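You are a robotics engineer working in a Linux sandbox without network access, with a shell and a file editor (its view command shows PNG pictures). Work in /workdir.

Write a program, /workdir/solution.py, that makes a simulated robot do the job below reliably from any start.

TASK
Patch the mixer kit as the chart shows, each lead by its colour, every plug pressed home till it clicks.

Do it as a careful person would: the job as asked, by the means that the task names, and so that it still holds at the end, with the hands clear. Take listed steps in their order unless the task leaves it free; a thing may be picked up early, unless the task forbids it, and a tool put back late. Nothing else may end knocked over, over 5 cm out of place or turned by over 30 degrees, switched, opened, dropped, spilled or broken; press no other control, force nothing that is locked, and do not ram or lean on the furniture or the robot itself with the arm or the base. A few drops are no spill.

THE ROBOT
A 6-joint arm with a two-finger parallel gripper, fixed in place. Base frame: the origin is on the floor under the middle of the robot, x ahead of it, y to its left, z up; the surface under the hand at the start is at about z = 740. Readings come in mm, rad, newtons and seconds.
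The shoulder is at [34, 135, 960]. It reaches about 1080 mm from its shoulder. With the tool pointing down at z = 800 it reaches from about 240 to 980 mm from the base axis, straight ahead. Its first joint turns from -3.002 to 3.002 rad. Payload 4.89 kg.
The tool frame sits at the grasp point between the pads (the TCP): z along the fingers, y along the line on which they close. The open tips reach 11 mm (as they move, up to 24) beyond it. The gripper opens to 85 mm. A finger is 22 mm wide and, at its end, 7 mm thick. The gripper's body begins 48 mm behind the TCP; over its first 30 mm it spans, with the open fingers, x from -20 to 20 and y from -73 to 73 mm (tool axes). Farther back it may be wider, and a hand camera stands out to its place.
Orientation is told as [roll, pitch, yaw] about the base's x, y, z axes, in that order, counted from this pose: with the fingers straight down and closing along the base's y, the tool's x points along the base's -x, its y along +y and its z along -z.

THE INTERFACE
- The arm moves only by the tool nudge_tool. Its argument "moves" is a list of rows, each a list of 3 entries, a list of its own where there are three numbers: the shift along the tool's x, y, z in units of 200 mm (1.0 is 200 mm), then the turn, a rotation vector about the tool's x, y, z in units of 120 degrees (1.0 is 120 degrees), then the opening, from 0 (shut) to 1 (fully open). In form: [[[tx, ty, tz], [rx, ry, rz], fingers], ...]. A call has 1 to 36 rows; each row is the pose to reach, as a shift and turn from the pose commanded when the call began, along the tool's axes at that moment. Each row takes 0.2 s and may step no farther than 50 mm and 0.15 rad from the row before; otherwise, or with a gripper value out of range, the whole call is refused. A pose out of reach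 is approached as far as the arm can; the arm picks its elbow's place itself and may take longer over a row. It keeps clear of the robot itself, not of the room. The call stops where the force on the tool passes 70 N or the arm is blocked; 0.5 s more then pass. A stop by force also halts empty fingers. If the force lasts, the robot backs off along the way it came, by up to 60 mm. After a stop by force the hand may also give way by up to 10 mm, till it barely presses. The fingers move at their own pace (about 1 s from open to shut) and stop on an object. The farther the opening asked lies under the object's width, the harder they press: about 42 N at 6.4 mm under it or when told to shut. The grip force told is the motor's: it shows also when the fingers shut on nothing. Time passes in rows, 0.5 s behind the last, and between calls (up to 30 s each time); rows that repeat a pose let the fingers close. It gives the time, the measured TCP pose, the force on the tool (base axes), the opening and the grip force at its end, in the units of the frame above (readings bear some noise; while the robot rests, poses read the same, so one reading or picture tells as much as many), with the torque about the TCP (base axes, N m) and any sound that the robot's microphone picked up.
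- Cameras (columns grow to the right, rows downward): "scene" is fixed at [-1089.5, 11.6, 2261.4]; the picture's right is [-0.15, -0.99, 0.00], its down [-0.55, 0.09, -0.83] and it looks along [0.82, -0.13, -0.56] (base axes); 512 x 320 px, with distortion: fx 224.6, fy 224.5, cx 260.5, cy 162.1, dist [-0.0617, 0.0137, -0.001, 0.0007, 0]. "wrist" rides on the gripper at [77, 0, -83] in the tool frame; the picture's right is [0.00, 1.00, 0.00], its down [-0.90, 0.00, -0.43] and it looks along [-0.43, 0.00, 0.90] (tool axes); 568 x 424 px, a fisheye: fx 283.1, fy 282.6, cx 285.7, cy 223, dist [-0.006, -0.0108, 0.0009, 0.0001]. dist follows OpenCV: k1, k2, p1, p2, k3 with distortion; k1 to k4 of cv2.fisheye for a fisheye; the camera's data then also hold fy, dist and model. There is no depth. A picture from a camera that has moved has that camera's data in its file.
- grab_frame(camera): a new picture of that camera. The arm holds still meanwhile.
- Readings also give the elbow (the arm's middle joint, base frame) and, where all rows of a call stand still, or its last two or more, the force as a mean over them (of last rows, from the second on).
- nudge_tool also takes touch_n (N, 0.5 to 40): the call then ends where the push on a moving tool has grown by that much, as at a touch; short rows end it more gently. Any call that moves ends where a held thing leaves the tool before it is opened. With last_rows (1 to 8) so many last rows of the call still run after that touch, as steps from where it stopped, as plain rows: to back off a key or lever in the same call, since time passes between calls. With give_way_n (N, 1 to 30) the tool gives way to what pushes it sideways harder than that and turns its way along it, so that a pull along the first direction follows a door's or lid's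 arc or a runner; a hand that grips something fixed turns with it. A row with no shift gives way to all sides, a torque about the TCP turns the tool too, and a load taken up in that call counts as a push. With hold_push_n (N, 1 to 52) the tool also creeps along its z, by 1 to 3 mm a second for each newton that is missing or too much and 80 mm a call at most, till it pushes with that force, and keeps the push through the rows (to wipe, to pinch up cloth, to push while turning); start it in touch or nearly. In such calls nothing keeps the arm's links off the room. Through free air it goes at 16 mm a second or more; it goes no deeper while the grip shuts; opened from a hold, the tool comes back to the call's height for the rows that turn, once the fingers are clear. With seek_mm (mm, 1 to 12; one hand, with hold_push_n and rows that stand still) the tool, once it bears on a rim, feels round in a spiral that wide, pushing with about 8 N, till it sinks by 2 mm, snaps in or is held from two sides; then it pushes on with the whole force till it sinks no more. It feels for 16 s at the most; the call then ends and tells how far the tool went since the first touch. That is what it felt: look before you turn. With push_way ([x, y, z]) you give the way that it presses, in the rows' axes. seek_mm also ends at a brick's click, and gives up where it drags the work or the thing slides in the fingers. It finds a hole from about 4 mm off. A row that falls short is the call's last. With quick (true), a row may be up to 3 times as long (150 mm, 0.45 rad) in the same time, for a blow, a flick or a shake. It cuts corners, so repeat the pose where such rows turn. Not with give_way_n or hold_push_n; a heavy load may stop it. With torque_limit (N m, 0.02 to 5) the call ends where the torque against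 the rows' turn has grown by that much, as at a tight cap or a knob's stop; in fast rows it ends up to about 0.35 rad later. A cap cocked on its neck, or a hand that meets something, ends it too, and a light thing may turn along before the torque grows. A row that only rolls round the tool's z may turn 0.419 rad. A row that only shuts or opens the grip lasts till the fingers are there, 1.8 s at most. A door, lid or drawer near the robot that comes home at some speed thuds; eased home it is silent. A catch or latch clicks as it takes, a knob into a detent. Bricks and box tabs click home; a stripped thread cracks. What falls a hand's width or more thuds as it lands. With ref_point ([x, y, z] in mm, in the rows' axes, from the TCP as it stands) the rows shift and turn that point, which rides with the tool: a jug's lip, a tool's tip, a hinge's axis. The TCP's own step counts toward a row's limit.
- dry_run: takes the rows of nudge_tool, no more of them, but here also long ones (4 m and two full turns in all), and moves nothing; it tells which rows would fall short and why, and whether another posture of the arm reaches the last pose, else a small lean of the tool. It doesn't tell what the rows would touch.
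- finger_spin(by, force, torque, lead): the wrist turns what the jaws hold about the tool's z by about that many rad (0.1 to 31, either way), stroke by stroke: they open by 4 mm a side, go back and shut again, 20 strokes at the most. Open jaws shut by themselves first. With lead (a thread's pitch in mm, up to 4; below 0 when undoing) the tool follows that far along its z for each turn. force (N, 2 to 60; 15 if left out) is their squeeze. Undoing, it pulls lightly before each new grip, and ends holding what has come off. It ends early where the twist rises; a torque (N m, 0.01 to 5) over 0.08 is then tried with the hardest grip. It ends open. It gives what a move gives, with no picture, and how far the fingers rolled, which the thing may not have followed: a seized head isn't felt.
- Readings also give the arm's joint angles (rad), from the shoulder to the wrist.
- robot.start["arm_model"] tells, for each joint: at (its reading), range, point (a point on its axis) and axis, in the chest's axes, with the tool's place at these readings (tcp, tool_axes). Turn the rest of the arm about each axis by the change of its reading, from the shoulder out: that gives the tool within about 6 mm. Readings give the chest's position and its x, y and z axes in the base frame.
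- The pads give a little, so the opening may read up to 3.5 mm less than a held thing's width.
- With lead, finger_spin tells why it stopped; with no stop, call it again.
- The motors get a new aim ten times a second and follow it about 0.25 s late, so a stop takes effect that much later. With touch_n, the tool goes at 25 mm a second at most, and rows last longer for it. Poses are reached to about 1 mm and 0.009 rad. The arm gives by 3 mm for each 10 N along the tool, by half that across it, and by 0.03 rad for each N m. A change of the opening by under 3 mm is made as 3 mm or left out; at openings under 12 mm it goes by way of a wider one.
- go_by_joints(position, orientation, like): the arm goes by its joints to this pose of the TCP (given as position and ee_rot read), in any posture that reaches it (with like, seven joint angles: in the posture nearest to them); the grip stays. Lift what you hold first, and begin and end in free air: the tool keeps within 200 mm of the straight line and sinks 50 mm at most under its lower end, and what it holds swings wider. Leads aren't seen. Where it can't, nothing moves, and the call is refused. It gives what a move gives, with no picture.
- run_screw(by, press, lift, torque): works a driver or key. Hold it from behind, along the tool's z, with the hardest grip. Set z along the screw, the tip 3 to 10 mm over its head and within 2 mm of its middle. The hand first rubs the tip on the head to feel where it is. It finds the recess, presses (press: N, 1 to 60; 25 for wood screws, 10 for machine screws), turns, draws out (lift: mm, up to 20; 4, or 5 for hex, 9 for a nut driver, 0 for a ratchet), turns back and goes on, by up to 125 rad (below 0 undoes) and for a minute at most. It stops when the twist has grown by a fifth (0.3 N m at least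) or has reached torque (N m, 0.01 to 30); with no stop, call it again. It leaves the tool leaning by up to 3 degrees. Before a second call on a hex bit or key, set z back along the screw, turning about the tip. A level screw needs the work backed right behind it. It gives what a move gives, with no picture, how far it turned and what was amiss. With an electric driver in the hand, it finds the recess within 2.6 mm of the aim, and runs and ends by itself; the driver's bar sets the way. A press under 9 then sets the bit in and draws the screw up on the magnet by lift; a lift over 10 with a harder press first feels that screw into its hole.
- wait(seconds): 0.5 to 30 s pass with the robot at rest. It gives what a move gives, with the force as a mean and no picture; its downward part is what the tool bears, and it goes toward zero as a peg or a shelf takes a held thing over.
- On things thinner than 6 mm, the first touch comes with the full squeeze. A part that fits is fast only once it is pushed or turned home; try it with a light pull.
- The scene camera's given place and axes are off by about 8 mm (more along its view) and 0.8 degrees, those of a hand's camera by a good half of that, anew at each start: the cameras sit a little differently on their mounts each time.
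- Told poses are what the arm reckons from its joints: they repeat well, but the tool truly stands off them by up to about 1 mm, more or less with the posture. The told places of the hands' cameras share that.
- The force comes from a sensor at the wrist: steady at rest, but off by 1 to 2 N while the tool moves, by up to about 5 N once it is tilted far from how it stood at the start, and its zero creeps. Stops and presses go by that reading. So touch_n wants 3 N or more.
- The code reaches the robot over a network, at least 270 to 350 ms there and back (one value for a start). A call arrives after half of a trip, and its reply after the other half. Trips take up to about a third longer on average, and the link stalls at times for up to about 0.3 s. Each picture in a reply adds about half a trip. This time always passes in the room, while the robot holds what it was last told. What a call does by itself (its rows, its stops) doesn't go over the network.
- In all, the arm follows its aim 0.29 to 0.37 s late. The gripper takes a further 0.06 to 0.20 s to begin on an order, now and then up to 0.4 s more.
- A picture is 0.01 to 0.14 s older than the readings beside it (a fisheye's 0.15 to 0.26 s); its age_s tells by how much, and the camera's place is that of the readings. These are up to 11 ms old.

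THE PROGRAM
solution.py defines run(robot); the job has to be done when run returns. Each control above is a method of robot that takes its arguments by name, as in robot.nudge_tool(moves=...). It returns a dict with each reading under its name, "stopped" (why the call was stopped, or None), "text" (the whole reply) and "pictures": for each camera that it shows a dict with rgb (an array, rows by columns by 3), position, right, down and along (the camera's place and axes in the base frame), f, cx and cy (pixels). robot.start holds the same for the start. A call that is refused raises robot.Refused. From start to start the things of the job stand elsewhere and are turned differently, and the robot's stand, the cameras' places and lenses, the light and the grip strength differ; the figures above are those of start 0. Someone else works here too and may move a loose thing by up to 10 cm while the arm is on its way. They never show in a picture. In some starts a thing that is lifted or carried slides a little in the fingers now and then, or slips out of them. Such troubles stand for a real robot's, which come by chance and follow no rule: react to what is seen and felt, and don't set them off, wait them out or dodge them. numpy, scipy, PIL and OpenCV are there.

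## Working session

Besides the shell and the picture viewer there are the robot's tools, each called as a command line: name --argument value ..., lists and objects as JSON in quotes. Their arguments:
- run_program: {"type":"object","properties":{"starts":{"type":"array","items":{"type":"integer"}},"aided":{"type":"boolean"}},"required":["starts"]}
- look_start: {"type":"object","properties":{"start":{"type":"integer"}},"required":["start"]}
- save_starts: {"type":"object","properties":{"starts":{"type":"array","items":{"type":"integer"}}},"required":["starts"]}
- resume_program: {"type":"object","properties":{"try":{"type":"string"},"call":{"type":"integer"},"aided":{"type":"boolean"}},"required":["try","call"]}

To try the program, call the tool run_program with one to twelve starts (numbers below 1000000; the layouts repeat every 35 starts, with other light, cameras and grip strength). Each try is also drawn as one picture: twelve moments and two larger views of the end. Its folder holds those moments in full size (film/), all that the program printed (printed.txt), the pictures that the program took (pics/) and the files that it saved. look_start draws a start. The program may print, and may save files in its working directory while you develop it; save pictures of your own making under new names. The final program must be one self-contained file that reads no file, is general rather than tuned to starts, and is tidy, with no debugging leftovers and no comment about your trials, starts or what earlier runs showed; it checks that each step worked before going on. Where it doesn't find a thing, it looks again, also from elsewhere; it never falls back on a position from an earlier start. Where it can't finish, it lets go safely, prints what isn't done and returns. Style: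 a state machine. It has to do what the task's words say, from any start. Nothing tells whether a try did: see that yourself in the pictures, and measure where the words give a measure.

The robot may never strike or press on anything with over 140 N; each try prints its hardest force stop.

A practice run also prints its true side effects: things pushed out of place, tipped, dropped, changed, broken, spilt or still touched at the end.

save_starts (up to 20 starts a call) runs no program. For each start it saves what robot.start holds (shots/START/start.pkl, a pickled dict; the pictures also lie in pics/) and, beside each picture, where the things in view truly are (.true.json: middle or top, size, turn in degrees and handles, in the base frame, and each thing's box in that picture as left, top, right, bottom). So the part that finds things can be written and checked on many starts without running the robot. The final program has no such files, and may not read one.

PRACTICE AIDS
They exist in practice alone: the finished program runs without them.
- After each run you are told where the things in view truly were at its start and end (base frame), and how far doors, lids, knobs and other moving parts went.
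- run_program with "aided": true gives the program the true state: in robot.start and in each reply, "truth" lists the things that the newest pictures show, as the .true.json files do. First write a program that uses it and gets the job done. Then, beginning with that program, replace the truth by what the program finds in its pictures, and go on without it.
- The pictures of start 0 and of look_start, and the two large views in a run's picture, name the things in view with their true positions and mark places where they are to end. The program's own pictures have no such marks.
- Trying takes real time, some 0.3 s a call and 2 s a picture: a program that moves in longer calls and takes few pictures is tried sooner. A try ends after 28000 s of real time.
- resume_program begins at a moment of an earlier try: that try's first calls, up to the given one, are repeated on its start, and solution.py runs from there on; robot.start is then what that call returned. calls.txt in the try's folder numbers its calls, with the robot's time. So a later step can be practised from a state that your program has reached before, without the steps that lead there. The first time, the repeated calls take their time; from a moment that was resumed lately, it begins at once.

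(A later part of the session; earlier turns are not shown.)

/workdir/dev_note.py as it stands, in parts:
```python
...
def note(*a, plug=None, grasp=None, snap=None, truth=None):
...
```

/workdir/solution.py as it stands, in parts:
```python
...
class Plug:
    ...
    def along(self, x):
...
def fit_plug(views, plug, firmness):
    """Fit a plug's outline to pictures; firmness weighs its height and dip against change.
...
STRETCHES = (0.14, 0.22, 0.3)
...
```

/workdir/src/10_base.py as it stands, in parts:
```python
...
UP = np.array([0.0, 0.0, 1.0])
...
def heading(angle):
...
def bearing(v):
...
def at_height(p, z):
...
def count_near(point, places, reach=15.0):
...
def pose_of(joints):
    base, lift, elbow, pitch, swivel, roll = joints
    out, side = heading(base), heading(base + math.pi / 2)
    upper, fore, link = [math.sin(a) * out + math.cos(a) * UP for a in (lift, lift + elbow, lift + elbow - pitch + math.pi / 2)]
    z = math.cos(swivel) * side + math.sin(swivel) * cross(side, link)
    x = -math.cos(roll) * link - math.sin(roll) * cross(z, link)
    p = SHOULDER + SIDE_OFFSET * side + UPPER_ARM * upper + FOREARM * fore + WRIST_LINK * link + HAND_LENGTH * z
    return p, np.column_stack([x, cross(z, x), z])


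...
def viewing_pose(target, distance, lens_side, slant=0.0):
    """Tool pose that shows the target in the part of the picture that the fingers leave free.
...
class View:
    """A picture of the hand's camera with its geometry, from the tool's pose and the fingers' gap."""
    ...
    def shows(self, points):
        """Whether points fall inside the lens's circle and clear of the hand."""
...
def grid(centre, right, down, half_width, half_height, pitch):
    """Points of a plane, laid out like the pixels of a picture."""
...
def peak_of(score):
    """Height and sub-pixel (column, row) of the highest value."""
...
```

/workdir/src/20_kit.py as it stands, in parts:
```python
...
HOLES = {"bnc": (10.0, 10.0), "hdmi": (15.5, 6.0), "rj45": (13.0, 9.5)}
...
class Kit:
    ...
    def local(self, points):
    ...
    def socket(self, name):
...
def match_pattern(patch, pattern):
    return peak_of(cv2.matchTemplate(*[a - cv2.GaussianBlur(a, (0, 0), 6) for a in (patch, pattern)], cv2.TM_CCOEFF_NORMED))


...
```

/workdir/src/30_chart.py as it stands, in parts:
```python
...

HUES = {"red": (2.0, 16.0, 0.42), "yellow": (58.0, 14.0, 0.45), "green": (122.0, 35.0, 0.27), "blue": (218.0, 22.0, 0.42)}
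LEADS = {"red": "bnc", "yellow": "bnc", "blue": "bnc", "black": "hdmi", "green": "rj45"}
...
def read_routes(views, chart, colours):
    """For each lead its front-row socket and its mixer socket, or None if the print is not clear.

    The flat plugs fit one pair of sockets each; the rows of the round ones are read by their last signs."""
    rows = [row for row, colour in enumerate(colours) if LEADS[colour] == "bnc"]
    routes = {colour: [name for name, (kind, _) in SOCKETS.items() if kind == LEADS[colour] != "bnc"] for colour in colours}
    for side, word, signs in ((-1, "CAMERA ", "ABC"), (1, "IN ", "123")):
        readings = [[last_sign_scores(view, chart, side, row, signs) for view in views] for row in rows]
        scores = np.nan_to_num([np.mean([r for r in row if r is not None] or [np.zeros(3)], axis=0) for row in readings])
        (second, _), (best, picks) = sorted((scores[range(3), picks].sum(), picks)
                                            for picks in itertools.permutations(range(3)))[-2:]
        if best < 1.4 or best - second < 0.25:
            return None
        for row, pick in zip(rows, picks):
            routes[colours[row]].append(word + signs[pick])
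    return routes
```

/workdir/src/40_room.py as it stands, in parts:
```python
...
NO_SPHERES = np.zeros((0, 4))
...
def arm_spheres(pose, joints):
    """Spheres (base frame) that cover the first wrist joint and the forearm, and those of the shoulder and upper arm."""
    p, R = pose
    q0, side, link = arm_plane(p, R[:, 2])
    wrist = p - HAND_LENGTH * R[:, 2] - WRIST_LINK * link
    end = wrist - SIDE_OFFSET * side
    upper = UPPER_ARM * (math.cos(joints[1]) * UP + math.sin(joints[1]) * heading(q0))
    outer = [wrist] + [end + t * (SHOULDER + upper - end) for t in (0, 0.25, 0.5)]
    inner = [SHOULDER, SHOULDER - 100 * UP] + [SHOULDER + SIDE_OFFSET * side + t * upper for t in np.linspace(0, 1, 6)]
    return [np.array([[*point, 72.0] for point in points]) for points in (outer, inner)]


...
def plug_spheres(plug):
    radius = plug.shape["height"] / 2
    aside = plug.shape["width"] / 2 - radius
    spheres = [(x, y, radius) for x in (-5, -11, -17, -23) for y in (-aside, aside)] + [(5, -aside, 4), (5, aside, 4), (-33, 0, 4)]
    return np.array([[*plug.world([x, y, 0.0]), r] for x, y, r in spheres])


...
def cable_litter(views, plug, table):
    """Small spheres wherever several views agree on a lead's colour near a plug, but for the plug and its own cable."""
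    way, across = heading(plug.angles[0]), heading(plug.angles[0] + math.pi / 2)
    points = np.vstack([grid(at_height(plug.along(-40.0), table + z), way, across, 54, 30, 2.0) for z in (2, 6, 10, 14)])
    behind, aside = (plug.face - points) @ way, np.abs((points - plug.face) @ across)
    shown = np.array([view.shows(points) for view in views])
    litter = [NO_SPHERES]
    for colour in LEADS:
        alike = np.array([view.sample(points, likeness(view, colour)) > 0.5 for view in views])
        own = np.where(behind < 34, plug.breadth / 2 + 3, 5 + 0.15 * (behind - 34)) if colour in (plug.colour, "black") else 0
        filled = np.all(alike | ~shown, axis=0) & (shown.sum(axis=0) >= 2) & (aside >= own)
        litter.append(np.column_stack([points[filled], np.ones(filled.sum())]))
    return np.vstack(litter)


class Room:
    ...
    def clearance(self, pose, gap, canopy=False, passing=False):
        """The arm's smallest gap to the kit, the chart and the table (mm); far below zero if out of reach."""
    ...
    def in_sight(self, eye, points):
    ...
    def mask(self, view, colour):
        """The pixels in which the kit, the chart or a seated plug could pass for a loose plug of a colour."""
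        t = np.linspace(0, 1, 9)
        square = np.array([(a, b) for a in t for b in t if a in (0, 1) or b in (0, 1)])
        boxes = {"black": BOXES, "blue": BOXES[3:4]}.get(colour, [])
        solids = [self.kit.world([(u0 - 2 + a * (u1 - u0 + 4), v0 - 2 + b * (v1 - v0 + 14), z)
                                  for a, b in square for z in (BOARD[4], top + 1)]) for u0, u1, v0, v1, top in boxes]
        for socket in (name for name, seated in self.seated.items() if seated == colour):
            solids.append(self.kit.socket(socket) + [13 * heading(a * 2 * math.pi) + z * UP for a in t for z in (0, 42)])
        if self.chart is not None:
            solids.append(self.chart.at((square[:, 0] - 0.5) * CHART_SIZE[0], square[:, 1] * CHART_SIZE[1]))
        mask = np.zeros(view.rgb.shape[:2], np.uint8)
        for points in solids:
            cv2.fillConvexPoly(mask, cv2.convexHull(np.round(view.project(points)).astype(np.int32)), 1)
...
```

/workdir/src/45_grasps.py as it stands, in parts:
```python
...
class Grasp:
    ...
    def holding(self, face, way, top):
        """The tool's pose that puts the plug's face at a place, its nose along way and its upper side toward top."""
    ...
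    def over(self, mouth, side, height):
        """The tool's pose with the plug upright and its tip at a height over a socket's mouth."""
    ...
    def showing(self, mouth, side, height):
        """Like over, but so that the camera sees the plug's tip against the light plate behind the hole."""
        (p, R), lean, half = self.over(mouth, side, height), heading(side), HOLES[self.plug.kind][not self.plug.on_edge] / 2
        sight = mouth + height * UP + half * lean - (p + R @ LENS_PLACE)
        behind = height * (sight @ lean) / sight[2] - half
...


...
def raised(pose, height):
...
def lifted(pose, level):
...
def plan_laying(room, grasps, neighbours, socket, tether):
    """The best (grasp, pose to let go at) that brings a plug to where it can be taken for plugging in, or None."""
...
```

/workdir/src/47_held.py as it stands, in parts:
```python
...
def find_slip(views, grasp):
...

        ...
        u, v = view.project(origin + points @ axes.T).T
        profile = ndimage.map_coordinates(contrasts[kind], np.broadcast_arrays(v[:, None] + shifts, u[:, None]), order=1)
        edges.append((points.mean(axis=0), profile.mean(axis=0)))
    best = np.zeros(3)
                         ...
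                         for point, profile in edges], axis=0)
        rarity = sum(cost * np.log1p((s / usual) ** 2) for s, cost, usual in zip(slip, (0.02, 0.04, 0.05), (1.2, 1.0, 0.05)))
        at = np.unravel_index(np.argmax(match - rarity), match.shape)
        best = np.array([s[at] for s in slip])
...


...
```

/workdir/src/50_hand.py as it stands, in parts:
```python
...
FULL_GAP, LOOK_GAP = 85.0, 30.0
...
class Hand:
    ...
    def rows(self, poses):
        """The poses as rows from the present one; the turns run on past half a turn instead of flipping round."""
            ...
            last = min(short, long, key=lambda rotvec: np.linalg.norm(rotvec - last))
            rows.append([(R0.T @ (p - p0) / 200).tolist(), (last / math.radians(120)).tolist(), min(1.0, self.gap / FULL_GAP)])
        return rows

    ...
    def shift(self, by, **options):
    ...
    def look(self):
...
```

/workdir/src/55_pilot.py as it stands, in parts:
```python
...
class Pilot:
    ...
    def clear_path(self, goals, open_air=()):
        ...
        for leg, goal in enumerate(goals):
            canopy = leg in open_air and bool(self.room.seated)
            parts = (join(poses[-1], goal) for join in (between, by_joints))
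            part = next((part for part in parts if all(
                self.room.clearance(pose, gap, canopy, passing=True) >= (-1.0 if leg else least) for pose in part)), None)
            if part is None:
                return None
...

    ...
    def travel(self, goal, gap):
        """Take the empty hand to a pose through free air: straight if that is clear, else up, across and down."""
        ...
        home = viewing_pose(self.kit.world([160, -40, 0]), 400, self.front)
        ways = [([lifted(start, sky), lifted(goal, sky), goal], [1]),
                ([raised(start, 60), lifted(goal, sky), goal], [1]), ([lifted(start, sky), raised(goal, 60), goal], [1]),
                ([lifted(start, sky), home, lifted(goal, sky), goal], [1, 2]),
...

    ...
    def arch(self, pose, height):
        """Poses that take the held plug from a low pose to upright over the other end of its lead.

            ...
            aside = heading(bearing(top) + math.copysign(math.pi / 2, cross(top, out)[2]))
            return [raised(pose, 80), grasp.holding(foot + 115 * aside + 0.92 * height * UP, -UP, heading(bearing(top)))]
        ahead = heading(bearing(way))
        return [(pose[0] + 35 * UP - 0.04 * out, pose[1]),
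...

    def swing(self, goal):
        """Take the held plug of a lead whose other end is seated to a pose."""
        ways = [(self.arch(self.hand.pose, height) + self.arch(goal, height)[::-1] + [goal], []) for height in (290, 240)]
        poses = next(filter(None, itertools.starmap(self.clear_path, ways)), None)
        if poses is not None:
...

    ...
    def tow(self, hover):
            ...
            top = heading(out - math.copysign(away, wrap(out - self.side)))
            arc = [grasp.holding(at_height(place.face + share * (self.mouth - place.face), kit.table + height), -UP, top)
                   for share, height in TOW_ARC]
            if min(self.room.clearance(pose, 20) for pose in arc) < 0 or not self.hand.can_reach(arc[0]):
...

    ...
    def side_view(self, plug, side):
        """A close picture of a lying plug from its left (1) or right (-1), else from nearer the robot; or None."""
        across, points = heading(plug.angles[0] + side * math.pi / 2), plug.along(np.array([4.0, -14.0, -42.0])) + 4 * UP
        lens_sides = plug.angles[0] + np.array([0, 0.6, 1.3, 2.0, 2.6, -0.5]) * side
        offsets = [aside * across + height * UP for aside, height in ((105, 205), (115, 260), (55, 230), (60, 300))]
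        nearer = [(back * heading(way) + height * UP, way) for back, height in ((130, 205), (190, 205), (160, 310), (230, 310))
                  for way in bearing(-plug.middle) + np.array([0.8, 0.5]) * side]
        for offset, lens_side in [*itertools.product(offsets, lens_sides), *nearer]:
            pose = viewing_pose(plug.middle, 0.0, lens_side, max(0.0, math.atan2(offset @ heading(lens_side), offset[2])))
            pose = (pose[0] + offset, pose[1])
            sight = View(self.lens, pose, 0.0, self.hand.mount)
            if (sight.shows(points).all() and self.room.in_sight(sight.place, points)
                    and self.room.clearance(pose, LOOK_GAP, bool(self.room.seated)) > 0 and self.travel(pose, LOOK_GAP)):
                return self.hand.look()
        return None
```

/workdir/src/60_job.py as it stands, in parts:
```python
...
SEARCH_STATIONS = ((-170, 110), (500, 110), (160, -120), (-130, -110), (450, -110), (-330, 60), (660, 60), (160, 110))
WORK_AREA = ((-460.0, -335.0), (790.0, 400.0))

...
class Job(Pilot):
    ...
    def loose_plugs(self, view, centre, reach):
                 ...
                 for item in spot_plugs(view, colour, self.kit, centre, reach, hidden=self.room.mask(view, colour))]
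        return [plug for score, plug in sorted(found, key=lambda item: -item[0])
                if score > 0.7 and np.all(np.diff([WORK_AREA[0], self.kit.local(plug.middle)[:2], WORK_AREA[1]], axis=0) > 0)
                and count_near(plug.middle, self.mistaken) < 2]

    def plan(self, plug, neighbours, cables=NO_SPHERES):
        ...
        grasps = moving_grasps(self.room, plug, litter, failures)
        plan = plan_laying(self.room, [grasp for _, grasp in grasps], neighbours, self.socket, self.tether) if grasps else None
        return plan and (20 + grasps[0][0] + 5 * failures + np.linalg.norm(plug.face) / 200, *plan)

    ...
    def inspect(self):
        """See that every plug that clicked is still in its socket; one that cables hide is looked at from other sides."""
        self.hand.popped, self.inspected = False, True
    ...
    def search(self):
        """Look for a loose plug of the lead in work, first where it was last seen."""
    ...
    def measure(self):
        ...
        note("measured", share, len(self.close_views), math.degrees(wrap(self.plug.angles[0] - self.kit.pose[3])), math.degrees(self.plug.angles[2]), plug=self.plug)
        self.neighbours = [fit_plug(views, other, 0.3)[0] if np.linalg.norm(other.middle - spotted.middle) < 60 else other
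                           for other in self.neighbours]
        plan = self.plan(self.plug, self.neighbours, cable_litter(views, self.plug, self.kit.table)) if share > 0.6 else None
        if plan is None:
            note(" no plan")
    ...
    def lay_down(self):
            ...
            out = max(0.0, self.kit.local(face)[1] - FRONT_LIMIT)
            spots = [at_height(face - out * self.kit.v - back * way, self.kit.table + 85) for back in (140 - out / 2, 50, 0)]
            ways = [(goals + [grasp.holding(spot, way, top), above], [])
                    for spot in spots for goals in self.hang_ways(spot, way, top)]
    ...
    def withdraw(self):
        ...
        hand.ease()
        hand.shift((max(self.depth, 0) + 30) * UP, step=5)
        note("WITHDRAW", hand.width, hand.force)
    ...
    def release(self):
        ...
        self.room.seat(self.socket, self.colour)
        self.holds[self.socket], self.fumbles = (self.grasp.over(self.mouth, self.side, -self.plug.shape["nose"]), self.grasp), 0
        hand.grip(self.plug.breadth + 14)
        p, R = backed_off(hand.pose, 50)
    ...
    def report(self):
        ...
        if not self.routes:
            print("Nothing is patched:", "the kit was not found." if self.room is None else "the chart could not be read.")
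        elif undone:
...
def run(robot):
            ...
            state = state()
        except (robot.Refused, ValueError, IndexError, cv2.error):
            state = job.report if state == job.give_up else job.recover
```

```bash
cd /workdir && python - <<'E'
def sub(f,a,b):
    f='src/'+f; s=open(f).read(); assert s.count(a)==1,(f,a,s.count(a)); open(f,'w').write(s.replace(a,b))
sub('10_base.py','''math.cos(a) * UP for a in (lift, lift + elbow, lift + elbow - pitch + math.pi / 2)]''','''math.cos(a) * UP
                         for a in (lift, lift + elbow, lift + elbow - pitch + math.pi / 2)]''')
sub('20_kit.py','''    return peak_of(cv2.matchTemplate(*[a - cv2.GaussianBlur(a, (0, 0), 6) for a in (patch, pattern)], cv2.TM_CCOEFF_NORMED))''','''    details = [image - cv2.GaussianBlur(image, (0, 0), 6) for image in (patch, pattern)]
    return peak_of(cv2.matchTemplate(*details, cv2.TM_CCOEFF_NORMED))''')
sub('30_chart.py','''HUES = {"red": (2.0, 16.0, 0.42), "yellow": (58.0, 14.0, 0.45), "green": (122.0, 35.0, 0.27), "blue": (218.0, 22.0, 0.42)}''','''# Middle hue, spread of hue and least saturation.
HUES = {"red": (2, 16, 0.42), "yellow": (58, 14, 0.45), "green": (122, 35, 0.27), "blue": (218, 22, 0.42)}''')
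sub('30_chart.py','''if kind == LEADS[colour] != "bnc"] for colour in colours}''','''if kind == LEADS[colour] != "bnc"]
              for colour in colours}''')
sub('30_chart.py','''or [np.zeros(3)], axis=0) for row in readings])''','''or [np.zeros(3)], axis=0)
                                for row in readings])''')
sub('40_room.py','''"""Spheres (base frame) that cover the first wrist joint and the forearm, and those of the shoulder and upper arm."""''','''"""Spheres (base frame) that cover the wrist and the forearm, and those that cover the shoulder and upper arm."""''')
sub('40_room.py','''for y in (-aside, aside)] + [(5, -aside, 4), (5, aside, 4), (-33, 0, 4)]''','''for y in (-aside, aside)]
    spheres += [(5, -aside, 4), (5, aside, 4), (-33, 0, 4)]''')
sub('40_room.py','''    points = np.vstack([grid(at_height(plug.along(-40.0), table + z), way, across, 54, 30, 2.0) for z in (2, 6, 10, 14)])
''','''    centre = at_height(plug.along(-40.0), table)
    points = np.vstack([grid(centre + z * UP, way, across, 54, 30, 2.0) for z in (2, 6, 10, 14)])
''')
sub('40_room.py','''    litter = [NO_SPHERES]
''','''    own = aside < np.where(behind < 34, plug.breadth / 2 + 3, 5 + 0.15 * (behind - 34))
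    litter = [NO_SPHERES]
''')
sub('40_room.py','''        own = np.where(behind < 34, plug.breadth / 2 + 3, 5 + 0.15 * (behind - 34)) if colour in (plug.colour, "black") else 0
        filled = np.all(alike | ~shown, axis=0) & (shown.sum(axis=0) >= 2) & (aside >= own)
''','''        filled = np.all(alike | ~shown, axis=0) & (shown.sum(axis=0) >= 2)
        if colour in (plug.colour, "black"):
            filled &= ~own
''')
sub('40_room.py','''            solids.append(self.kit.socket(socket) + [13 * heading(a * 2 * math.pi) + z * UP for a in t for z in (0, 42)])''','''            column = [13 * heading(a * 2 * math.pi) + z * UP for a in t for z in (0, 42)]
            solids.append(self.kit.socket(socket) + column)''')
sub('45_grasps.py','''        (p, R), lean, half = self.over(mouth, side, height), heading(side), HOLES[self.plug.kind][not self.plug.on_edge] / 2
''','''        p, R = self.over(mouth, side, height)
        lean, half = heading(side), HOLES[self.plug.kind][not self.plug.on_edge] / 2
''')
sub('47_held.py','''        profile = ndimage.map_coordinates(contrasts[kind], np.broadcast_arrays(v[:, None] + shifts, u[:, None]), order=1)
''','''        pixels = np.broadcast_arrays(v[:, None] + shifts, u[:, None])
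        profile = ndimage.map_coordinates(contrasts[kind], pixels, order=1)
''')
sub('47_held.py','''** 2) for s, cost, usual in zip(''','''** 2)
                     for s, cost, usual in zip(''')
sub('50_hand.py','''            rows.append([(R0.T @ (p - p0) / 200).tolist(), (last / math.radians(120)).tolist(), min(1.0, self.gap / FULL_GAP)])''','''            shift, opening = R0.T @ (p - p0), min(1.0, self.gap / FULL_GAP)
            rows.append([(shift / 200).tolist(), (last / math.radians(120)).tolist(), opening])''')
sub('50_hand.py','''        return not re.search(rf"^[^(]*\\b{len(poses)}\\b", self.robot.dry_run(moves=self.rows(poses)).get("would fall short", ""))''','''        short_rows = self.robot.dry_run(moves=self.rows(poses)).get("would fall short", "")
        return not re.search(rf"^[^(]*\\b{len(poses)}\\b", short_rows)''')
P='55_pilot.py'
sub(P,'''            canopy = leg in open_air and bool(self.room.seated)
            parts = (join(poses[-1], goal) for join in (between, by_joints))
            part = next((part for part in parts if all(
                self.room.clearance(pose, gap, canopy, passing=True) >= (-1.0 if leg else least) for pose in part)), None)
''','''            canopy, margin = leg in open_air and bool(self.room.seated), -1.0 if leg else least
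            parts = (join(poses[-1], goal) for join in (between, by_joints))
            part = next((part for part in parts
                         if all(self.room.clearance(pose, gap, canopy, passing=True) >= margin for pose in part)), None)
''')
sub(P,'''goal], [1]), ([lifted(start, sky), raised(goal, 60), goal], [1]),''','''goal], [1]),
                ([lifted(start, sky), raised(goal, 60), goal], [1]),''')
sub(P,'''            return [raised(pose, 80), grasp.holding(foot + 115 * aside + 0.92 * height * UP, -UP, heading(bearing(top)))]''','''            return [raised(pose, 80),
                    grasp.holding(foot + 115 * aside + 0.92 * height * UP, -UP, heading(bearing(top)))]''')
sub(P,'''[::-1] + [goal], []) for height in (290, 240)]
        poses = next(filter(None, itertools.starmap(self.clear_path, ways)), None)''','''[::-1] + [goal] for height in (290, 240)]
        poses = next(filter(None, map(self.clear_path, ways)), None)''')
sub(P,'ways = [(self.arch(self.hand.pose, height)','ways = [self.arch(self.hand.pose, height)')
sub(P,'''            arc = [grasp.holding(at_height(place.face + share * (self.mouth - place.face), kit.table + height), -UP, top)
''','''            span = self.mouth - place.face
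            arc = [grasp.holding(at_height(place.face + share * span, kit.table + height), -UP, top)
''')
sub(P,'''        across, points = heading(plug.angles[0] + side * math.pi / 2), plug.along(np.array([4.0, -14.0, -42.0])) + 4 * UP
''','''        across = heading(plug.angles[0] + side * math.pi / 2)
        points = plug.along(np.array([4.0, -14.0, -42.0])) + 4 * UP
''')
sub(P,'''        nearer = [(back * heading(way) + height * UP, way) for back, height in''','''        nearer = [(back * heading(way) + height * UP, way)
                  for back, height in''')
sub(P,'''            pose = viewing_pose(plug.middle, 0.0, lens_side, max(0.0, math.atan2(offset @ heading(lens_side), offset[2])))
            pose = (pose[0] + offset, pose[1])
            sight = View(self.lens, pose, 0.0, self.hand.mount)
            if (sight.shows(points).all() and self.room.in_sight(sight.place, points)
                    and self.room.clearance(pose, LOOK_GAP, bool(self.room.seated)) > 0 and self.travel(pose, LOOK_GAP)):
                return self.hand.look()
''','''            slant = max(0.0, math.atan2(offset @ heading(lens_side), offset[2]))
            pose = viewing_pose(plug.middle + offset, 0.0, lens_side, slant)
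            sight = View(self.lens, pose, 0.0, self.hand.mount)
            shown = sight.shows(points).all() and self.room.in_sight(sight.place, points)
            if shown and self.room.clearance(pose, LOOK_GAP, bool(self.room.seated)) > 0 and self.travel(pose, LOOK_GAP):
                return self.hand.look()
'''.replace('''            if shown and self.room.clearance(pose, LOOK_GAP, bool(self.room.seated)) > 0 and self.travel(pose, LOOK_GAP):''','''            clear = self.room.clearance(pose, LOOK_GAP, canopy=bool(self.room.seated)) > 0
            if shown and clear and self.travel(pose, LOOK_GAP):'''))
J='60_job.py'
sub(J,'''        return [plug for score, plug in sorted(found, key=lambda item: -item[0])
                if score > 0.7 and np.all(np.diff([WORK_AREA[0], self.kit.local(plug.middle)[:2], WORK_AREA[1]], axis=0) > 0)
                and count_near(plug.middle, self.mistaken) < 2]''','''        return [plug for score, plug in sorted(found, key=lambda item: -item[0])
                if score > 0.7 and count_near(plug.middle, self.mistaken) < 2
                and all(low < x < high for x, (low, high) in zip(self.kit.local(plug.middle), WORK_AREA))]''')
sub(J,'WORK_AREA = ((-460.0, -335.0), (790.0, 400.0))','WORK_AREA = ((-460.0, 790.0), (-335.0, 400.0))')
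sub(J,'''        plan = plan_laying(self.room, [grasp for _, grasp in grasps], neighbours, self.socket, self.tether) if grasps else None
        return plan and''','''        if not grasps:
            return None
        plan = plan_laying(self.room, [grasp for _, grasp in grasps], neighbours, self.socket, self.tether)
        return plan and''')
sub(J,'"""See that every plug that clicked is still in its socket; one that cables hide is looked at from other sides."""','"""See that every plug that clicked still stands; one that cables hide is looked at from other sides."""')
sub(J,'''        self.neighbours = [fit_plug(views, other, 0.3)[0] if np.linalg.norm(other.middle - spotted.middle) < 60 else other
                           for other in self.neighbours]
        plan = self.plan(self.plug, self.neighbours, cable_litter(views, self.plug, self.kit.table)) if share > 0.6 else None
''','''        self.neighbours = [fit_plug(views, other, 0.3)[0] if count_near(other.middle, [spotted.middle], 60.0) else other
                           for other in self.neighbours]
        cables = cable_litter(views, self.plug, self.kit.table)
        plan = self.plan(self.plug, self.neighbours, cables) if share > 0.6 else None
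''')
sub(J,'''self.kit.table + 85) for back in (140 - out / 2, 50, 0)]''','''self.kit.table + 85)
                     for back in (140 - out / 2, 50, 0)]''')
sub(J,'''        self.holds[self.socket], self.fumbles = (self.grasp.over(self.mouth, self.side, -self.plug.shape["nose"]), self.grasp), 0
''','''        self.holds[self.socket] = (self.grasp.over(self.mouth, self.side, -self.plug.shape["nose"]), self.grasp)
        self.fumbles = 0
''')
sub(J,'''            print("Nothing is patched:", "the kit was not found." if self.room is None else "the chart could not be read.")''','''            reason = "the kit was not found" if self.room is None else "the chart could not be read"
            print(f"Nothing is patched: {reason}.")''')
sub(J,'hand.shift((max(self.depth, 0) + 30) * UP, step=5)','hand.shift(38 * UP, step=5)')
sub(J,'except (robot.Refused, ValueError, IndexError, cv2.error):','except (robot.Refused, ArithmeticError, LookupError, ValueError, cv2.error):')
E
sed -i 's/except (robot.Refused, ValueError, IndexError, cv2.error)/except (robot.Refused, ArithmeticError, LookupError, ValueError, cv2.error)/' dev_note.py
./build.sh final; awk 'length>120{print FNR": "$0}' solution.py
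cat > t_unused.py <<'E'
import ast,re,builtins
s=open('solution.py').read(); t=ast.parse(s)
names=[n.name for n in ast.walk(t) if isinstance(n,(ast.FunctionDef,ast.ClassDef))]
names+=[x.id for n in t.body if isinstance(n,ast.Assign) for g in n.targets for x in ast.walk(g) if isinstance(x,ast.Name)]
names+=[(a.asname or a.name) for n in t.body if isinstance(n,(ast.Import,ast.ImportFrom)) for a in n.names]
print('once:',[n for n in set(names) if len(re.findall(r'\b'+n+r'\b',s))<2])
G=set(names)|set(dir(builtins))
for f in ast.walk(t):
    if isinstance(f,ast.FunctionDef):
        st={x.id for x in ast.walk(f) if isinstance(x,ast.Name) and isinstance(x.ctx,ast.Store)}|{a.arg for x in ast.walk(f) if isinstance(x,ast.arguments) for a in x.args+[x.vararg,x.kwarg] if a}
        ld={x.id for x in ast.walk(f) if isinstance(x,ast.Name) and isinstance(x.ctx,ast.Load)}
        if st-ld-{'_','self'}: print(f.name,'unused',st-ld-{'_','self'})
        if ld-st-G: print(f.name,'free',ld-st-G)
sa={x.attr for x in ast.walk(t) if isinstance(x,ast.Attribute) and isinstance(x.ctx,ast.Store)}
la={x.attr for x in ast.walk(t) if isinstance(x,ast.Attribute) and isinstance(x.ctx,ast.Load)}
print('attrs never read',sa-la)
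print('self attrs never set',{x.attr for x in ast.walk(t) if isinstance(x,ast.Attribute) and isinstance(x.value,ast.Name) and x.value.id=='self'}-sa-set(names))
E
python t_unused.py
```

```text
1927 solution.py
once: []
misses free {'views', 'sightings'}
moved free {'first'}
go free {'step', 'gap'}
misses free {'colours', 'view', 'kit', 'bars'}
misses free {'views', 'weights', 'marks'}
attrs never read set()
self attrs never set set()
```

```bash
cd /workdir
python -c "
import importlib.util as u
s=u.spec_from_file_location('s','solution.py'); m=u.module_from_spec(s); s.loader.exec_module(m); print('ok')"; grep -c "note(" solution.py; md5sum solution.py
```

```text
ok
0
d172c96afae06e4022b528230a427f8a  solution.py
```

run_program --starts '[35,36,37,38,39,40,41,42,43,44,45,46]'

```text
start 35: the program ran to its end; ended at 720 s after 371 calls; force stops 0; side effects: none; picture: runs/037_start35/film.png
truly, at the start (base frame, mm): red lead middle [237.0, 703.0, 745.0]; red plug middle [338.0, 632.0, 747.0], turned -116.0 degrees; yellow lead middle [329.0, 778.0, 743.0]; yellow plug middle [420.0, 702.0, 747.0], turned -119.0 degrees; yellow plug middle [442.0, 740.0, 747.0], turned -119.0 degrees; blue lead middle [226.0, 679.0, 746.0]; blue plug middle [244.0, 569.0, 748.0], turned 2.0 degrees; blue plug middle [288.0, 579.0, 747.0], turned 36.0 degrees; black lead middle [968.0, 210.0, 743.0]; green lead middle [869.0, 142.0, 743.0]; green plug middle [750.0, 162.0, 746.0], turned 70.0 degrees; green plug middle [765.0, 203.0, 746.0], turned 70.0 degrees
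truly, at the end (base frame, mm): red lead middle [527.0, 491.0, 831.0]; red plug middle [417.0, 496.0, 795.0], turned 37.0 degrees; red plug middle [581.0, 506.0, 807.0], turned -127.0 degrees; yellow lead middle [570.0, 447.0, 809.0]; yellow plug middle [473.0, 439.0, 795.0], turned 45.0 degrees; yellow plug middle [617.0, 469.0, 807.0], turned -144.0 degrees; blue lead middle [568.0, 458.0, 837.0]; blue plug middle [543.0, 543.0, 807.0], turned -106.0 degrees; blue plug middle [530.0, 383.0, 795.0], turned -39.0 degrees; black lead middle [600.0, 431.0, 828.0]; black plug middle [590.0, 322.0, 796.0], turned 136.0 degrees; black plug middle [658.0, 428.0, 808.0], turned -44.0 degrees; green lead middle [656.0, 326.0, 807.0]; green plug middle [651.0, 261.0, 794.0], turned 134.0 degrees; green plug middle [699.0, 387.0, 806.0], turned 135.0 degrees; patch chart middle [715.0, 683.0, 873.0], turned -42.0 degrees

start 36: the program ran to its end; ended at 886 s after 439 calls; force stops 0; side effects: none; picture: runs/037_start36/film.png
truly, at the start (base frame, mm): red lead middle [233.0, 756.0, 743.0]; red plug middle [314.0, 670.0, 747.0], turned -126.0 degrees; red plug middle [340.0, 705.0, 747.0], turned -126.0 degrees; yellow lead middle [401.0, 861.0, 743.0]; yellow plug middle [454.0, 755.0, 747.0], turned -142.0 degrees; yellow plug middle [489.0, 782.0, 747.0], turned -142.0 degrees; blue lead middle [199.0, 511.0, 743.0]; blue plug middle [287.0, 433.0, 747.0], turned -121.0 degrees; blue plug middle [310.0, 470.0, 747.0], turned -121.0 degrees; black lead middle [954.0, 272.0, 743.0]; black plug middle [841.0, 308.0, 746.0], turned 61.0 degrees; black plug middle [862.0, 347.0, 746.0], turned 61.0 degrees; green lead middle [711.0, 78.0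, 743.0]; green plug middle [603.0, 133.0, 746.0], turned 52.0 degrees; green plug middle [630.0, 168.0, 746.0], turned 52.0 degrees
truly, at the end (base frame, mm): red lead middle [508.0, 515.0, 830.0]; red plug middle [381.0, 531.0, 795.0], turned 40.0 degrees; red plug middle [544.0, 542.0, 807.0], turned 120.0 degrees; yellow lead middle [548.0, 453.0, 823.0]; yellow plug middle [438.0, 475.0, 795.0], turned 53.0 degrees; yellow plug middle [581.0, 505.0, 807.0], turned 63.0 degrees; blue lead middle [541.0, 498.0, 854.0]; blue plug middle [508.0, 579.0, 807.0], turned -143.0 degrees; blue plug middle [494.0, 418.0, 795.0], turned 134.0 degrees; black lead middle [547.0, 443.0, 818.0]; black plug middle [622.0, 464.0, 808.0], turned -44.0 degrees; black plug middle [556.0, 357.0, 796.0], turned -45.0 degrees; green lead middle [692.0, 350.0, 827.0]; green plug middle [663.0, 423.0, 806.0], turned 135.0 degrees; green plug middle [616.0, 296.0, 794.0], turned 135.0 degrees; patch chart middle [745.0, 648.0, 873.0], turned -39.0 degrees

start 37: the program ran to its end; ended at 683 s after 358 calls; force stops 0; side effects: none; picture: runs/037_start37/film.png
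truly, at the start (base frame, mm): red lead middle [109.0, 790.0, 743.0]; red plug middle [199.0, 713.0, 747.0], turned -120.0 degrees; red plug middle [221.0, 752.0, 747.0], turned -120.0 degrees; yellow lead middle [248.0, 873.0, 743.0]; yellow plug middle [344.0, 802.0, 747.0], turned -115.0 degrees; yellow plug middle [363.0, 842.0, 747.0], turned -116.0 degrees; blue lead middle [72.0, 689.0, 743.0]; blue plug middle [164.0, 615.0, 747.0], turned -118.0 degrees; blue plug middle [185.0, 654.0, 747.0], turned -118.0 degrees; black lead middle [809.0, 258.0, 743.0]; black plug middle [713.0, 327.0, 746.0], turned 43.0 degrees; black plug middle [745.0, 358.0, 746.0], turned 43.0 degrees; green lead middle [748.0, 212.0, 743.0]; green plug middle [640.0, 265.0, 746.0], turned 54.0 degrees; green plug middle [666.0, 300.0, 746.0], turned 54.0 degrees
truly, at the end (base frame, mm): red lead middle [377.0, 562.0, 808.0]; red plug middle [275.0, 566.0, 795.0], turned 45.0 degrees; red plug middle [439.0, 577.0, 807.0], turned -143.0 degrees; yellow lead middle [445.0, 497.0, 814.0]; yellow plug middle [332.0, 510.0, 795.0], turned 46.0 degrees; yellow plug middle [475.0, 540.0, 807.0], turned 39.0 degrees; blue lead middle [434.0, 525.0, 829.0]; blue plug middle [388.0, 453.0, 795.0], turned 136.0 degrees; blue plug middle [402.0, 614.0, 807.0], turned 55.0 degrees; black lead middle [454.0, 501.0, 822.0]; black plug middle [449.0, 392.0, 796.0], turned 136.0 degrees; black plug middle [516.0, 499.0, 808.0], turned -44.0 degrees; green lead middle [560.0, 388.0, 808.0]; green plug middle [510.0, 332.0, 794.0], turned 135.0 degrees; green plug middle [558.0, 458.0, 806.0], turned -45.0 degrees; patch chart middle [601.0, 696.0, 873.0], turned -43.0 degrees

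start 38: the program ran to its end; ended at 729 s after 364 calls; force stops 0; side effects: none; picture: runs/037_start38/film.png
truly, at the start (base frame, mm): red lead middle [226.0, 806.0, 743.0]; yellow lead middle [309.0, 857.0, 743.0]; blue lead middle [187.0, 590.0, 743.0]; blue plug middle [265.0, 500.0, 747.0], turned -129.0 degrees; blue plug middle [292.0, 534.0, 747.0], turned -129.0 degrees; black lead middle [801.0, 256.0, 749.0]; black plug middle [758.0, 364.0, 748.0], turned 7.0 degrees; black plug middle [806.0, 377.0, 746.0], turned 9.0 degrees; green lead middle [864.0, 195.0, 743.0]; green plug middle [749.0, 243.0, 746.0], turned 60.0 degrees; green plug middle [774.0, 264.0, 746.0], turned 67.0 degrees
truly, at the end (base frame, mm): red lead middle [490.0, 573.0, 821.0]; red plug middle [381.0, 602.0, 795.0], turned 45.0 degrees; red plug middle [544.0, 613.0, 807.0], turned 120.0 degrees; yellow lead middle [536.0, 523.0, 823.0]; yellow plug middle [438.0, 545.0, 795.0], turned 46.0 degrees; yellow plug middle [581.0, 576.0, 807.0], turned 173.0 degrees; blue lead middle [546.0, 575.0, 842.0]; blue plug middle [508.0, 648.0, 807.0], turned -179.0 degrees; blue plug middle [494.0, 489.0, 795.0], turned 133.0 degrees; black lead middle [549.0, 533.0, 826.0]; black plug middle [555.0, 428.0, 796.0], turned 136.0 degrees; black plug middle [622.0, 535.0, 808.0], turned -43.0 degrees; green lead middle [693.0, 423.0, 829.0]; green plug middle [663.0, 494.0, 806.0], turned 135.0 degrees; green plug middle [616.0, 367.0, 794.0], turned 135.0 degrees; patch chart middle [739.0, 757.0, 873.0], turned -50.0 degrees

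start 39: the program ran to its end; ended at 731 s after 378 calls; force stops 0; side effects: none; picture: runs/037_start39/film.png
truly, at the start (base frame, mm): red lead middle [228.0, 800.0, 743.0]; yellow lead middle [289.0, 887.0, 743.0]; blue lead middle [174.0, 734.0, 743.0]; black lead middle [838.0, 220.0, 743.0]; black plug middle [764.0, 313.0, 746.0], turned 28.0 degrees; black plug middle [803.0, 334.0, 746.0], turned 28.0 degrees; green lead middle [731.0, 163.0, 743.0]; green plug middle [636.0, 236.0, 746.0], turned 42.0 degrees; green plug middle [668.0, 266.0, 746.0], turned 42.0 degrees
truly, at the end (base frame, mm): red lead middle [479.0, 604.0, 809.0]; red plug middle [381.0, 602.0, 795.0], turned -143.0 degrees; red plug middle [544.0, 612.0, 807.0], turned 161.0 degrees; yellow lead middle [536.0, 552.0, 807.0]; yellow plug middle [438.0, 545.0, 795.0], turned 91.0 degrees; yellow plug middle [582.0, 575.0, 807.0], turned -169.0 degrees; blue lead middle [549.0, 583.0, 831.0]; blue plug middle [508.0, 649.0, 807.0], turned -71.0 degrees; blue plug middle [494.0, 489.0, 795.0], turned 126.0 degrees; black lead middle [622.0, 527.0, 830.0]; black plug middle [555.0, 428.0, 796.0], turned 135.0 degrees; black plug middle [622.0, 535.0, 808.0], turned 135.0 degrees; green lead middle [693.0, 417.0, 828.0]; green plug middle [664.0, 493.0, 806.0], turned 135.0 degrees; green plug middle [616.0, 367.0, 794.0], turned 134.0 degrees; patch chart middle [679.0, 755.0, 873.0], turned -41.0 degrees

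start 40: the program ran to its end; ended at 852 s after 428 calls; force stops 0; side effects: none; picture: runs/037_start40/film.png
truly, at the start (base frame, mm): red lead middle [153.0, 842.0, 743.0]; red plug middle [226.0, 749.0, 747.0], turned -131.0 degrees; red plug middle [255.0, 782.0, 747.0], turned -131.0 degrees; yellow lead middle [234.0, 872.0, 743.0]; yellow plug middle [316.0, 786.0, 747.0], turned -125.0 degrees; yellow plug middle [341.0, 822.0, 747.0], turned -125.0 degrees; blue lead middle [158.0, 608.0, 743.0]; blue plug middle [203.0, 498.0, 747.0], turned -147.0 degrees; blue plug middle [240.0, 522.0, 747.0], turned -148.0 degrees; black lead middle [805.0, 305.0, 743.0]; black plug middle [697.0, 354.0, 746.0], turned 55.0 degrees; black plug middle [723.0, 390.0, 746.0], turned 55.0 degrees; green lead middle [547.0, 139.0, 743.0]; green plug middle [475.0, 235.0, 746.0], turned 26.0 degrees; green plug middle [514.0, 254.0, 746.0], turned 26.0 degrees
truly, at the end (base frame, mm): red lead middle [412.0, 569.0, 820.0]; red plug middle [310.0, 602.0, 795.0], turned 47.0 degrees; red plug middle [474.0, 612.0, 807.0], turned 127.0 degrees; yellow lead middle [471.0, 521.0, 823.0]; yellow plug middle [367.0, 545.0, 795.0], turned 40.0 degrees; yellow plug middle [510.0, 576.0, 807.0], turned 99.0 degrees; blue lead middle [470.0, 577.0, 831.0]; blue plug middle [438.0, 649.0, 807.0], turned -161.0 degrees; blue plug middle [424.0, 489.0, 795.0], turned 137.0 degrees; black lead middle [505.0, 540.0, 821.0]; black plug middle [484.0, 429.0, 796.0], turned 137.0 degrees; black plug middle [552.0, 534.0, 808.0], turned -45.0 degrees; green lead middle [606.0, 476.0, 833.0]; green plug middle [593.0, 494.0, 806.0], turned 135.0 degrees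; green plug middle [545.0, 367.0, 794.0], turned 135.0 degrees; patch chart middle [585.0, 814.0, 873.0], turned -55.0 degrees

start 41: the program ran to its end; ended at 773 s after 366 calls; force stops 0; side effects: none; picture: runs/037_start41/film.png
truly, at the start (base frame, mm): red lead middle [220.0, 726.0, 743.0]; red plug middle [291.0, 631.0, 747.0], turned -133.0 degrees; red plug middle [320.0, 663.0, 747.0], turned -133.0 degrees; yellow lead middle [286.0, 782.0, 743.0]; yellow plug middle [389.0, 724.0, 747.0], turned -109.0 degrees; yellow plug middle [403.0, 765.0, 747.0], turned -109.0 degrees; blue lead middle [112.0, 603.0, 743.0]; blue plug middle [203.0, 526.0, 747.0], turned -120.0 degrees; blue plug middle [224.0, 564.0, 747.0], turned -120.0 degrees; black lead middle [842.0, 171.0, 743.0]; black plug middle [735.0, 222.0, 746.0], turned 54.0 degrees; black plug middle [760.0, 257.0, 746.0], turned 54.0 degrees; green lead middle [740.0, 31.0, 743.0]; green plug middle [685.0, 138.0, 746.0], turned 17.0 degrees; green plug middle [727.0, 151.0, 746.0], turned 17.0 degrees
truly, at the end (base frame, mm): red lead middle [451.0, 492.0, 806.0]; red plug middle [346.0, 496.0, 795.0], turned 46.0 degrees; red plug middle [510.0, 506.0, 807.0], turned -130.0 degrees; yellow lead middle [499.0, 445.0, 807.0]; yellow plug middle [403.0, 439.0, 795.0], turned 45.0 degrees; yellow plug middle [546.0, 469.0, 807.0], turned -109.0 degrees; blue lead middle [507.0, 456.0, 834.0]; blue plug middle [459.0, 383.0, 795.0], turned 135.0 degrees; blue plug middle [473.0, 544.0, 807.0], turned 52.0 degrees; black lead middle [585.0, 418.0, 824.0]; black plug middle [520.0, 322.0, 796.0], turned 136.0 degrees; black plug middle [587.0, 428.0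, 808.0], turned -45.0 degrees; green lead middle [621.0, 299.0, 885.0]; green plug middle [581.0, 261.0, 794.0], turned 135.0 degrees; green plug middle [628.0, 387.0, 806.0], turned -45.0 degrees; patch chart middle [708.0, 658.0, 873.0], turned -39.0 degrees

start 42: the program ran to its end; ended at 713 s after 354 calls; force stops 0; side effects: none; picture: runs/037_start42/film.png
truly, at the start (base frame, mm): red lead middle [251.0, 691.0, 743.0]; red plug middle [310.0, 588.0, 747.0], turned -140.0 degrees; red plug middle [343.0, 616.0, 747.0], turned -140.0 degrees; yellow lead middle [309.0, 753.0, 743.0]; yellow plug middle [406.0, 684.0, 747.0], turned -115.0 degrees; blue lead middle [152.0, 594.0, 743.0]; blue plug middle [224.0, 500.0, 747.0], turned -132.0 degrees; blue plug middle [253.0, 532.0, 747.0], turned -132.0 degrees; black lead middle [924.0, 162.0, 743.0]; black plug middle [808.0, 190.0, 746.0], turned 66.0 degrees; black plug middle [827.0, 230.0, 746.0], turned 66.0 degrees; green lead middle [810.0, 47.0, 743.0]; green plug middle [719.0, 127.0, 746.0], turned 38.0 degrees; green plug middle [754.0, 154.0, 746.0], turned 38.0 degrees
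truly, at the end (base frame, mm): red lead middle [486.0, 457.0, 806.0]; red plug middle [381.0, 460.0, 795.0], turned 49.0 degrees; red plug middle [545.0, 471.0, 807.0], turned -136.0 degrees; yellow lead middle [536.0, 398.0, 807.0]; yellow plug middle [438.0, 404.0, 795.0], turned 47.0 degrees; yellow plug middle [582.0, 434.0, 807.0], turned -161.0 degrees; blue lead middle [524.0, 448.0, 834.0]; blue plug middle [508.0, 507.0, 807.0], turned -117.0 degrees; blue plug middle [494.0, 347.0, 795.0], turned 131.0 degrees; black lead middle [617.0, 343.0, 838.0]; black plug middle [555.0, 286.0, 796.0], turned 135.0 degrees; black plug middle [622.0, 393.0, 808.0], turned 136.0 degrees; green lead middle [619.0, 270.0, 812.0]; green plug middle [616.0, 226.0, 794.0], turned 134.0 degrees; green plug middle [663.0, 352.0, 806.0], turned -45.0 degrees; patch chart middle [733.0, 579.0, 873.0], turned -48.0 degrees

start 43: the program ran to its end; ended at 691 s after 342 calls; force stops 0; side effects: none; picture: runs/037_start43/film.png
truly, at the start (base frame, mm): red lead middle [222.0, 768.0, 745.0]; red plug middle [306.0, 684.0, 747.0], turned -125.0 degrees; red plug middle [330.0, 721.0, 747.0], turned -124.0 degrees; yellow lead middle [264.0, 843.0, 743.0]; yellow plug middle [370.0, 789.0, 747.0], turned -106.0 degrees; yellow plug middle [382.0, 831.0, 747.0], turned -106.0 degrees; blue lead middle [176.0, 763.0, 743.0]; blue plug middle [185.0, 645.0, 747.0], turned -164.0 degrees; blue plug middle [227.0, 657.0, 747.0], turned -165.0 degrees; black lead middle [837.0, 220.0, 743.0]; black plug middle [751.0, 302.0, 746.0], turned 36.0 degrees; black plug middle [787.0, 327.0, 746.0], turned 36.0 degrees; green lead middle [649.0, 89.0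, 743.0]; green plug middle [592.0, 195.0, 746.0], turned 18.0 degrees; green plug middle [634.0, 208.0, 746.0], turned 18.0 degrees
truly, at the end (base frame, mm): red lead middle [447.0, 561.0, 807.0]; red plug middle [346.0, 566.0, 795.0], turned 50.0 degrees; red plug middle [509.0, 577.0, 807.0], turned -156.0 degrees; yellow lead middle [524.0, 502.0, 835.0]; yellow plug middle [403.0, 510.0, 795.0], turned 47.0 degrees; yellow plug middle [546.0, 540.0, 807.0], turned 68.0 degrees; blue lead middle [504.0, 528.0, 836.0]; blue plug middle [459.0, 453.0, 795.0], turned 134.0 degrees; blue plug middle [472.0, 614.0, 807.0], turned 59.0 degrees; black lead middle [531.0, 503.0, 828.0]; black plug middle [519.0, 393.0, 796.0], turned 135.0 degrees; black plug middle [587.0, 499.0, 808.0], turned -44.0 degrees; green lead middle [658.0, 384.0, 829.0]; green plug middle [628.0, 458.0, 806.0], turned 135.0 degrees; green plug middle [581.0, 332.0, 794.0], turned 136.0 degrees; patch chart middle [740.0, 602.0, 873.0], turned -47.0 degrees

start 44: the program ran to its end; ended at 806 s after 415 calls; force stops 0; side effects: none; picture: runs/037_start44/film.png
truly, at the start (base frame, mm): red lead middle [272.0, 710.0, 743.0]; yellow lead middle [422.0, 810.0, 743.0]; yellow plug middle [500.0, 720.0, 747.0], turned -149.0 degrees; blue lead middle [239.0, 506.0, 743.0]; blue plug middle [300.0, 404.0, 747.0], turned -139.0 degrees; blue plug middle [333.0, 433.0, 747.0], turned -139.0 degrees; black lead middle [897.0, 151.0, 743.0]; black plug middle [814.0, 238.0, 746.0], turned 37.0 degrees; green lead middle [862.0, 97.0, 755.0]; green plug middle [764.0, 160.0, 747.0], turned 175.0 degrees; green plug middle [776.0, 178.0, 747.0], turned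 151.0 degrees
truly, at the end (base frame, mm): red lead middle [519.0, 494.0, 809.0]; red plug middle [416.0, 496.0, 795.0], turned 46.0 degrees; red plug middle [581.0, 506.0, 807.0], turned -141.0 degrees; yellow lead middle [590.0, 429.0, 834.0]; yellow plug middle [473.0, 440.0, 795.0], turned 55.0 degrees; yellow plug middle [617.0, 470.0, 807.0], turned 48.0 degrees; blue lead middle [556.0, 439.0, 848.0]; blue plug middle [543.0, 543.0, 807.0], turned -141.0 degrees; blue plug middle [529.0, 383.0, 795.0], turned 134.0 degrees; black lead middle [602.0, 432.0, 827.0]; black plug middle [590.0, 322.0, 796.0], turned 136.0 degrees; black plug middle [658.0, 429.0, 808.0], turned -44.0 degrees; green lead middle [728.0, 312.0, 830.0]; green plug middle [698.0, 388.0, 806.0], turned 135.0 degrees; green plug middle [651.0, 261.0, 794.0], turned 135.0 degrees; patch chart middle [838.0, 583.0, 873.0], turned -37.0 degrees

start 45: the program ran to its end; ended at 46 s after 36 calls; force stops 0; side effects: none; picture: runs/037_start45/film.png
truly, at the start (base frame, mm): red lead middle [293.0, 804.0, 743.0]; yellow lead middle [339.0, 867.0, 743.0]; blue lead middle [219.0, 610.0, 743.0]; blue plug middle [271.0, 504.0, 747.0], turned -143.0 degrees; blue plug middle [306.0, 530.0, 747.0], turned -143.0 degrees; black lead middle [935.0, 282.0, 743.0]; black plug middle [862.0, 376.0, 746.0], turned 27.0 degrees; black plug middle [901.0, 396.0, 746.0], turned 27.0 degrees; green lead middle [712.0, 126.0, 743.0]; green plug middle [602.0, 174.0, 746.0], turned 56.0 degrees; green plug middle [627.0, 211.0, 746.0], turned 56.0 degrees
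truly, at the end (base frame, mm): red lead middle [293.0, 804.0, 743.0]; red plug middle [344.0, 698.0, 747.0], turned -145.0 degrees; red plug middle [380.0, 723.0, 747.0], turned -145.0 degrees; yellow lead middle [339.0, 867.0, 743.0]; yellow plug middle [426.0, 786.0, 747.0], turned -121.0 degrees; yellow plug middle [449.0, 823.0, 747.0], turned -121.0 degrees; blue lead middle [219.0, 610.0, 743.0]; blue plug middle [271.0, 504.0, 747.0], turned -143.0 degrees; blue plug middle [306.0, 530.0, 747.0], turned -143.0 degrees; black lead middle [935.0, 282.0, 743.0]; black plug middle [862.0, 376.0, 746.0], turned 27.0 degrees; black plug middle [901.0, 396.0, 746.0], turned 27.0 degrees; green lead middle [712.0, 126.0, 743.0]; green plug middle [602.0, 174.0, 746.0], turned 56.0 degrees; green plug middle [627.0, 211.0, 746.0], turned 56.0 degrees; patch chart middle [742.0, 743.0, 873.0], turned -37.0 degrees
Nothing is patched: the chart could not be read.

start 46: the program ran to its end; ended at 827 s after 433 calls; force stops 0; side effects: none; picture: runs/037_start46/film.png
truly, at the start (base frame, mm): red lead middle [300.0, 827.0, 743.0]; red plug middle [325.0, 711.0, 747.0], turned -157.0 degrees; red plug middle [365.0, 728.0, 747.0], turned -157.0 degrees; yellow lead middle [411.0, 885.0, 743.0]; yellow plug middle [480.0, 788.0, 747.0], turned -134.0 degrees; yellow plug middle [511.0, 820.0, 747.0], turned -134.0 degrees; blue lead middle [166.0, 620.0, 743.0]; blue plug middle [269.0, 562.0, 747.0], turned -109.0 degrees; blue plug middle [284.0, 604.0, 747.0], turned -109.0 degrees; black lead middle [862.0, 211.0, 744.0]; black plug middle [804.0, 314.0, 746.0], turned 21.0 degrees; black plug middle [846.0, 329.0, 746.0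], turned 19.0 degrees; green lead middle [839.0, 141.0, 744.0]; green plug middle [768.0, 237.0, 747.0], turned 47.0 degrees
truly, at the end (base frame, mm): red lead middle [522.0, 531.0, 828.0]; red plug middle [416.0, 566.0, 795.0], turned 38.0 degrees; red plug middle [580.0, 577.0, 807.0], turned 125.0 degrees; yellow lead middle [578.0, 489.0, 810.0]; yellow plug middle [473.0, 510.0, 795.0], turned 54.0 degrees; yellow plug middle [616.0, 541.0, 807.0], turned 74.0 degrees; blue lead middle [572.0, 537.0, 844.0]; blue plug middle [529.0, 454.0, 795.0], turned 137.0 degrees; blue plug middle [543.0, 614.0, 807.0], turned -135.0 degrees; black lead middle [677.0, 474.0, 831.0]; black plug middle [657.0, 500.0, 808.0], turned 136.0 degrees; black plug middle [590.0, 393.0, 796.0], turned 136.0 degrees; green lead middle [727.0, 386.0, 826.0]; green plug middle [698.0, 459.0, 806.0], turned 135.0 degrees; green plug middle [651.0, 332.0, 794.0], turned 135.0 degrees; patch chart middle [788.0, 649.0, 873.0], turned -51.0 degrees
```

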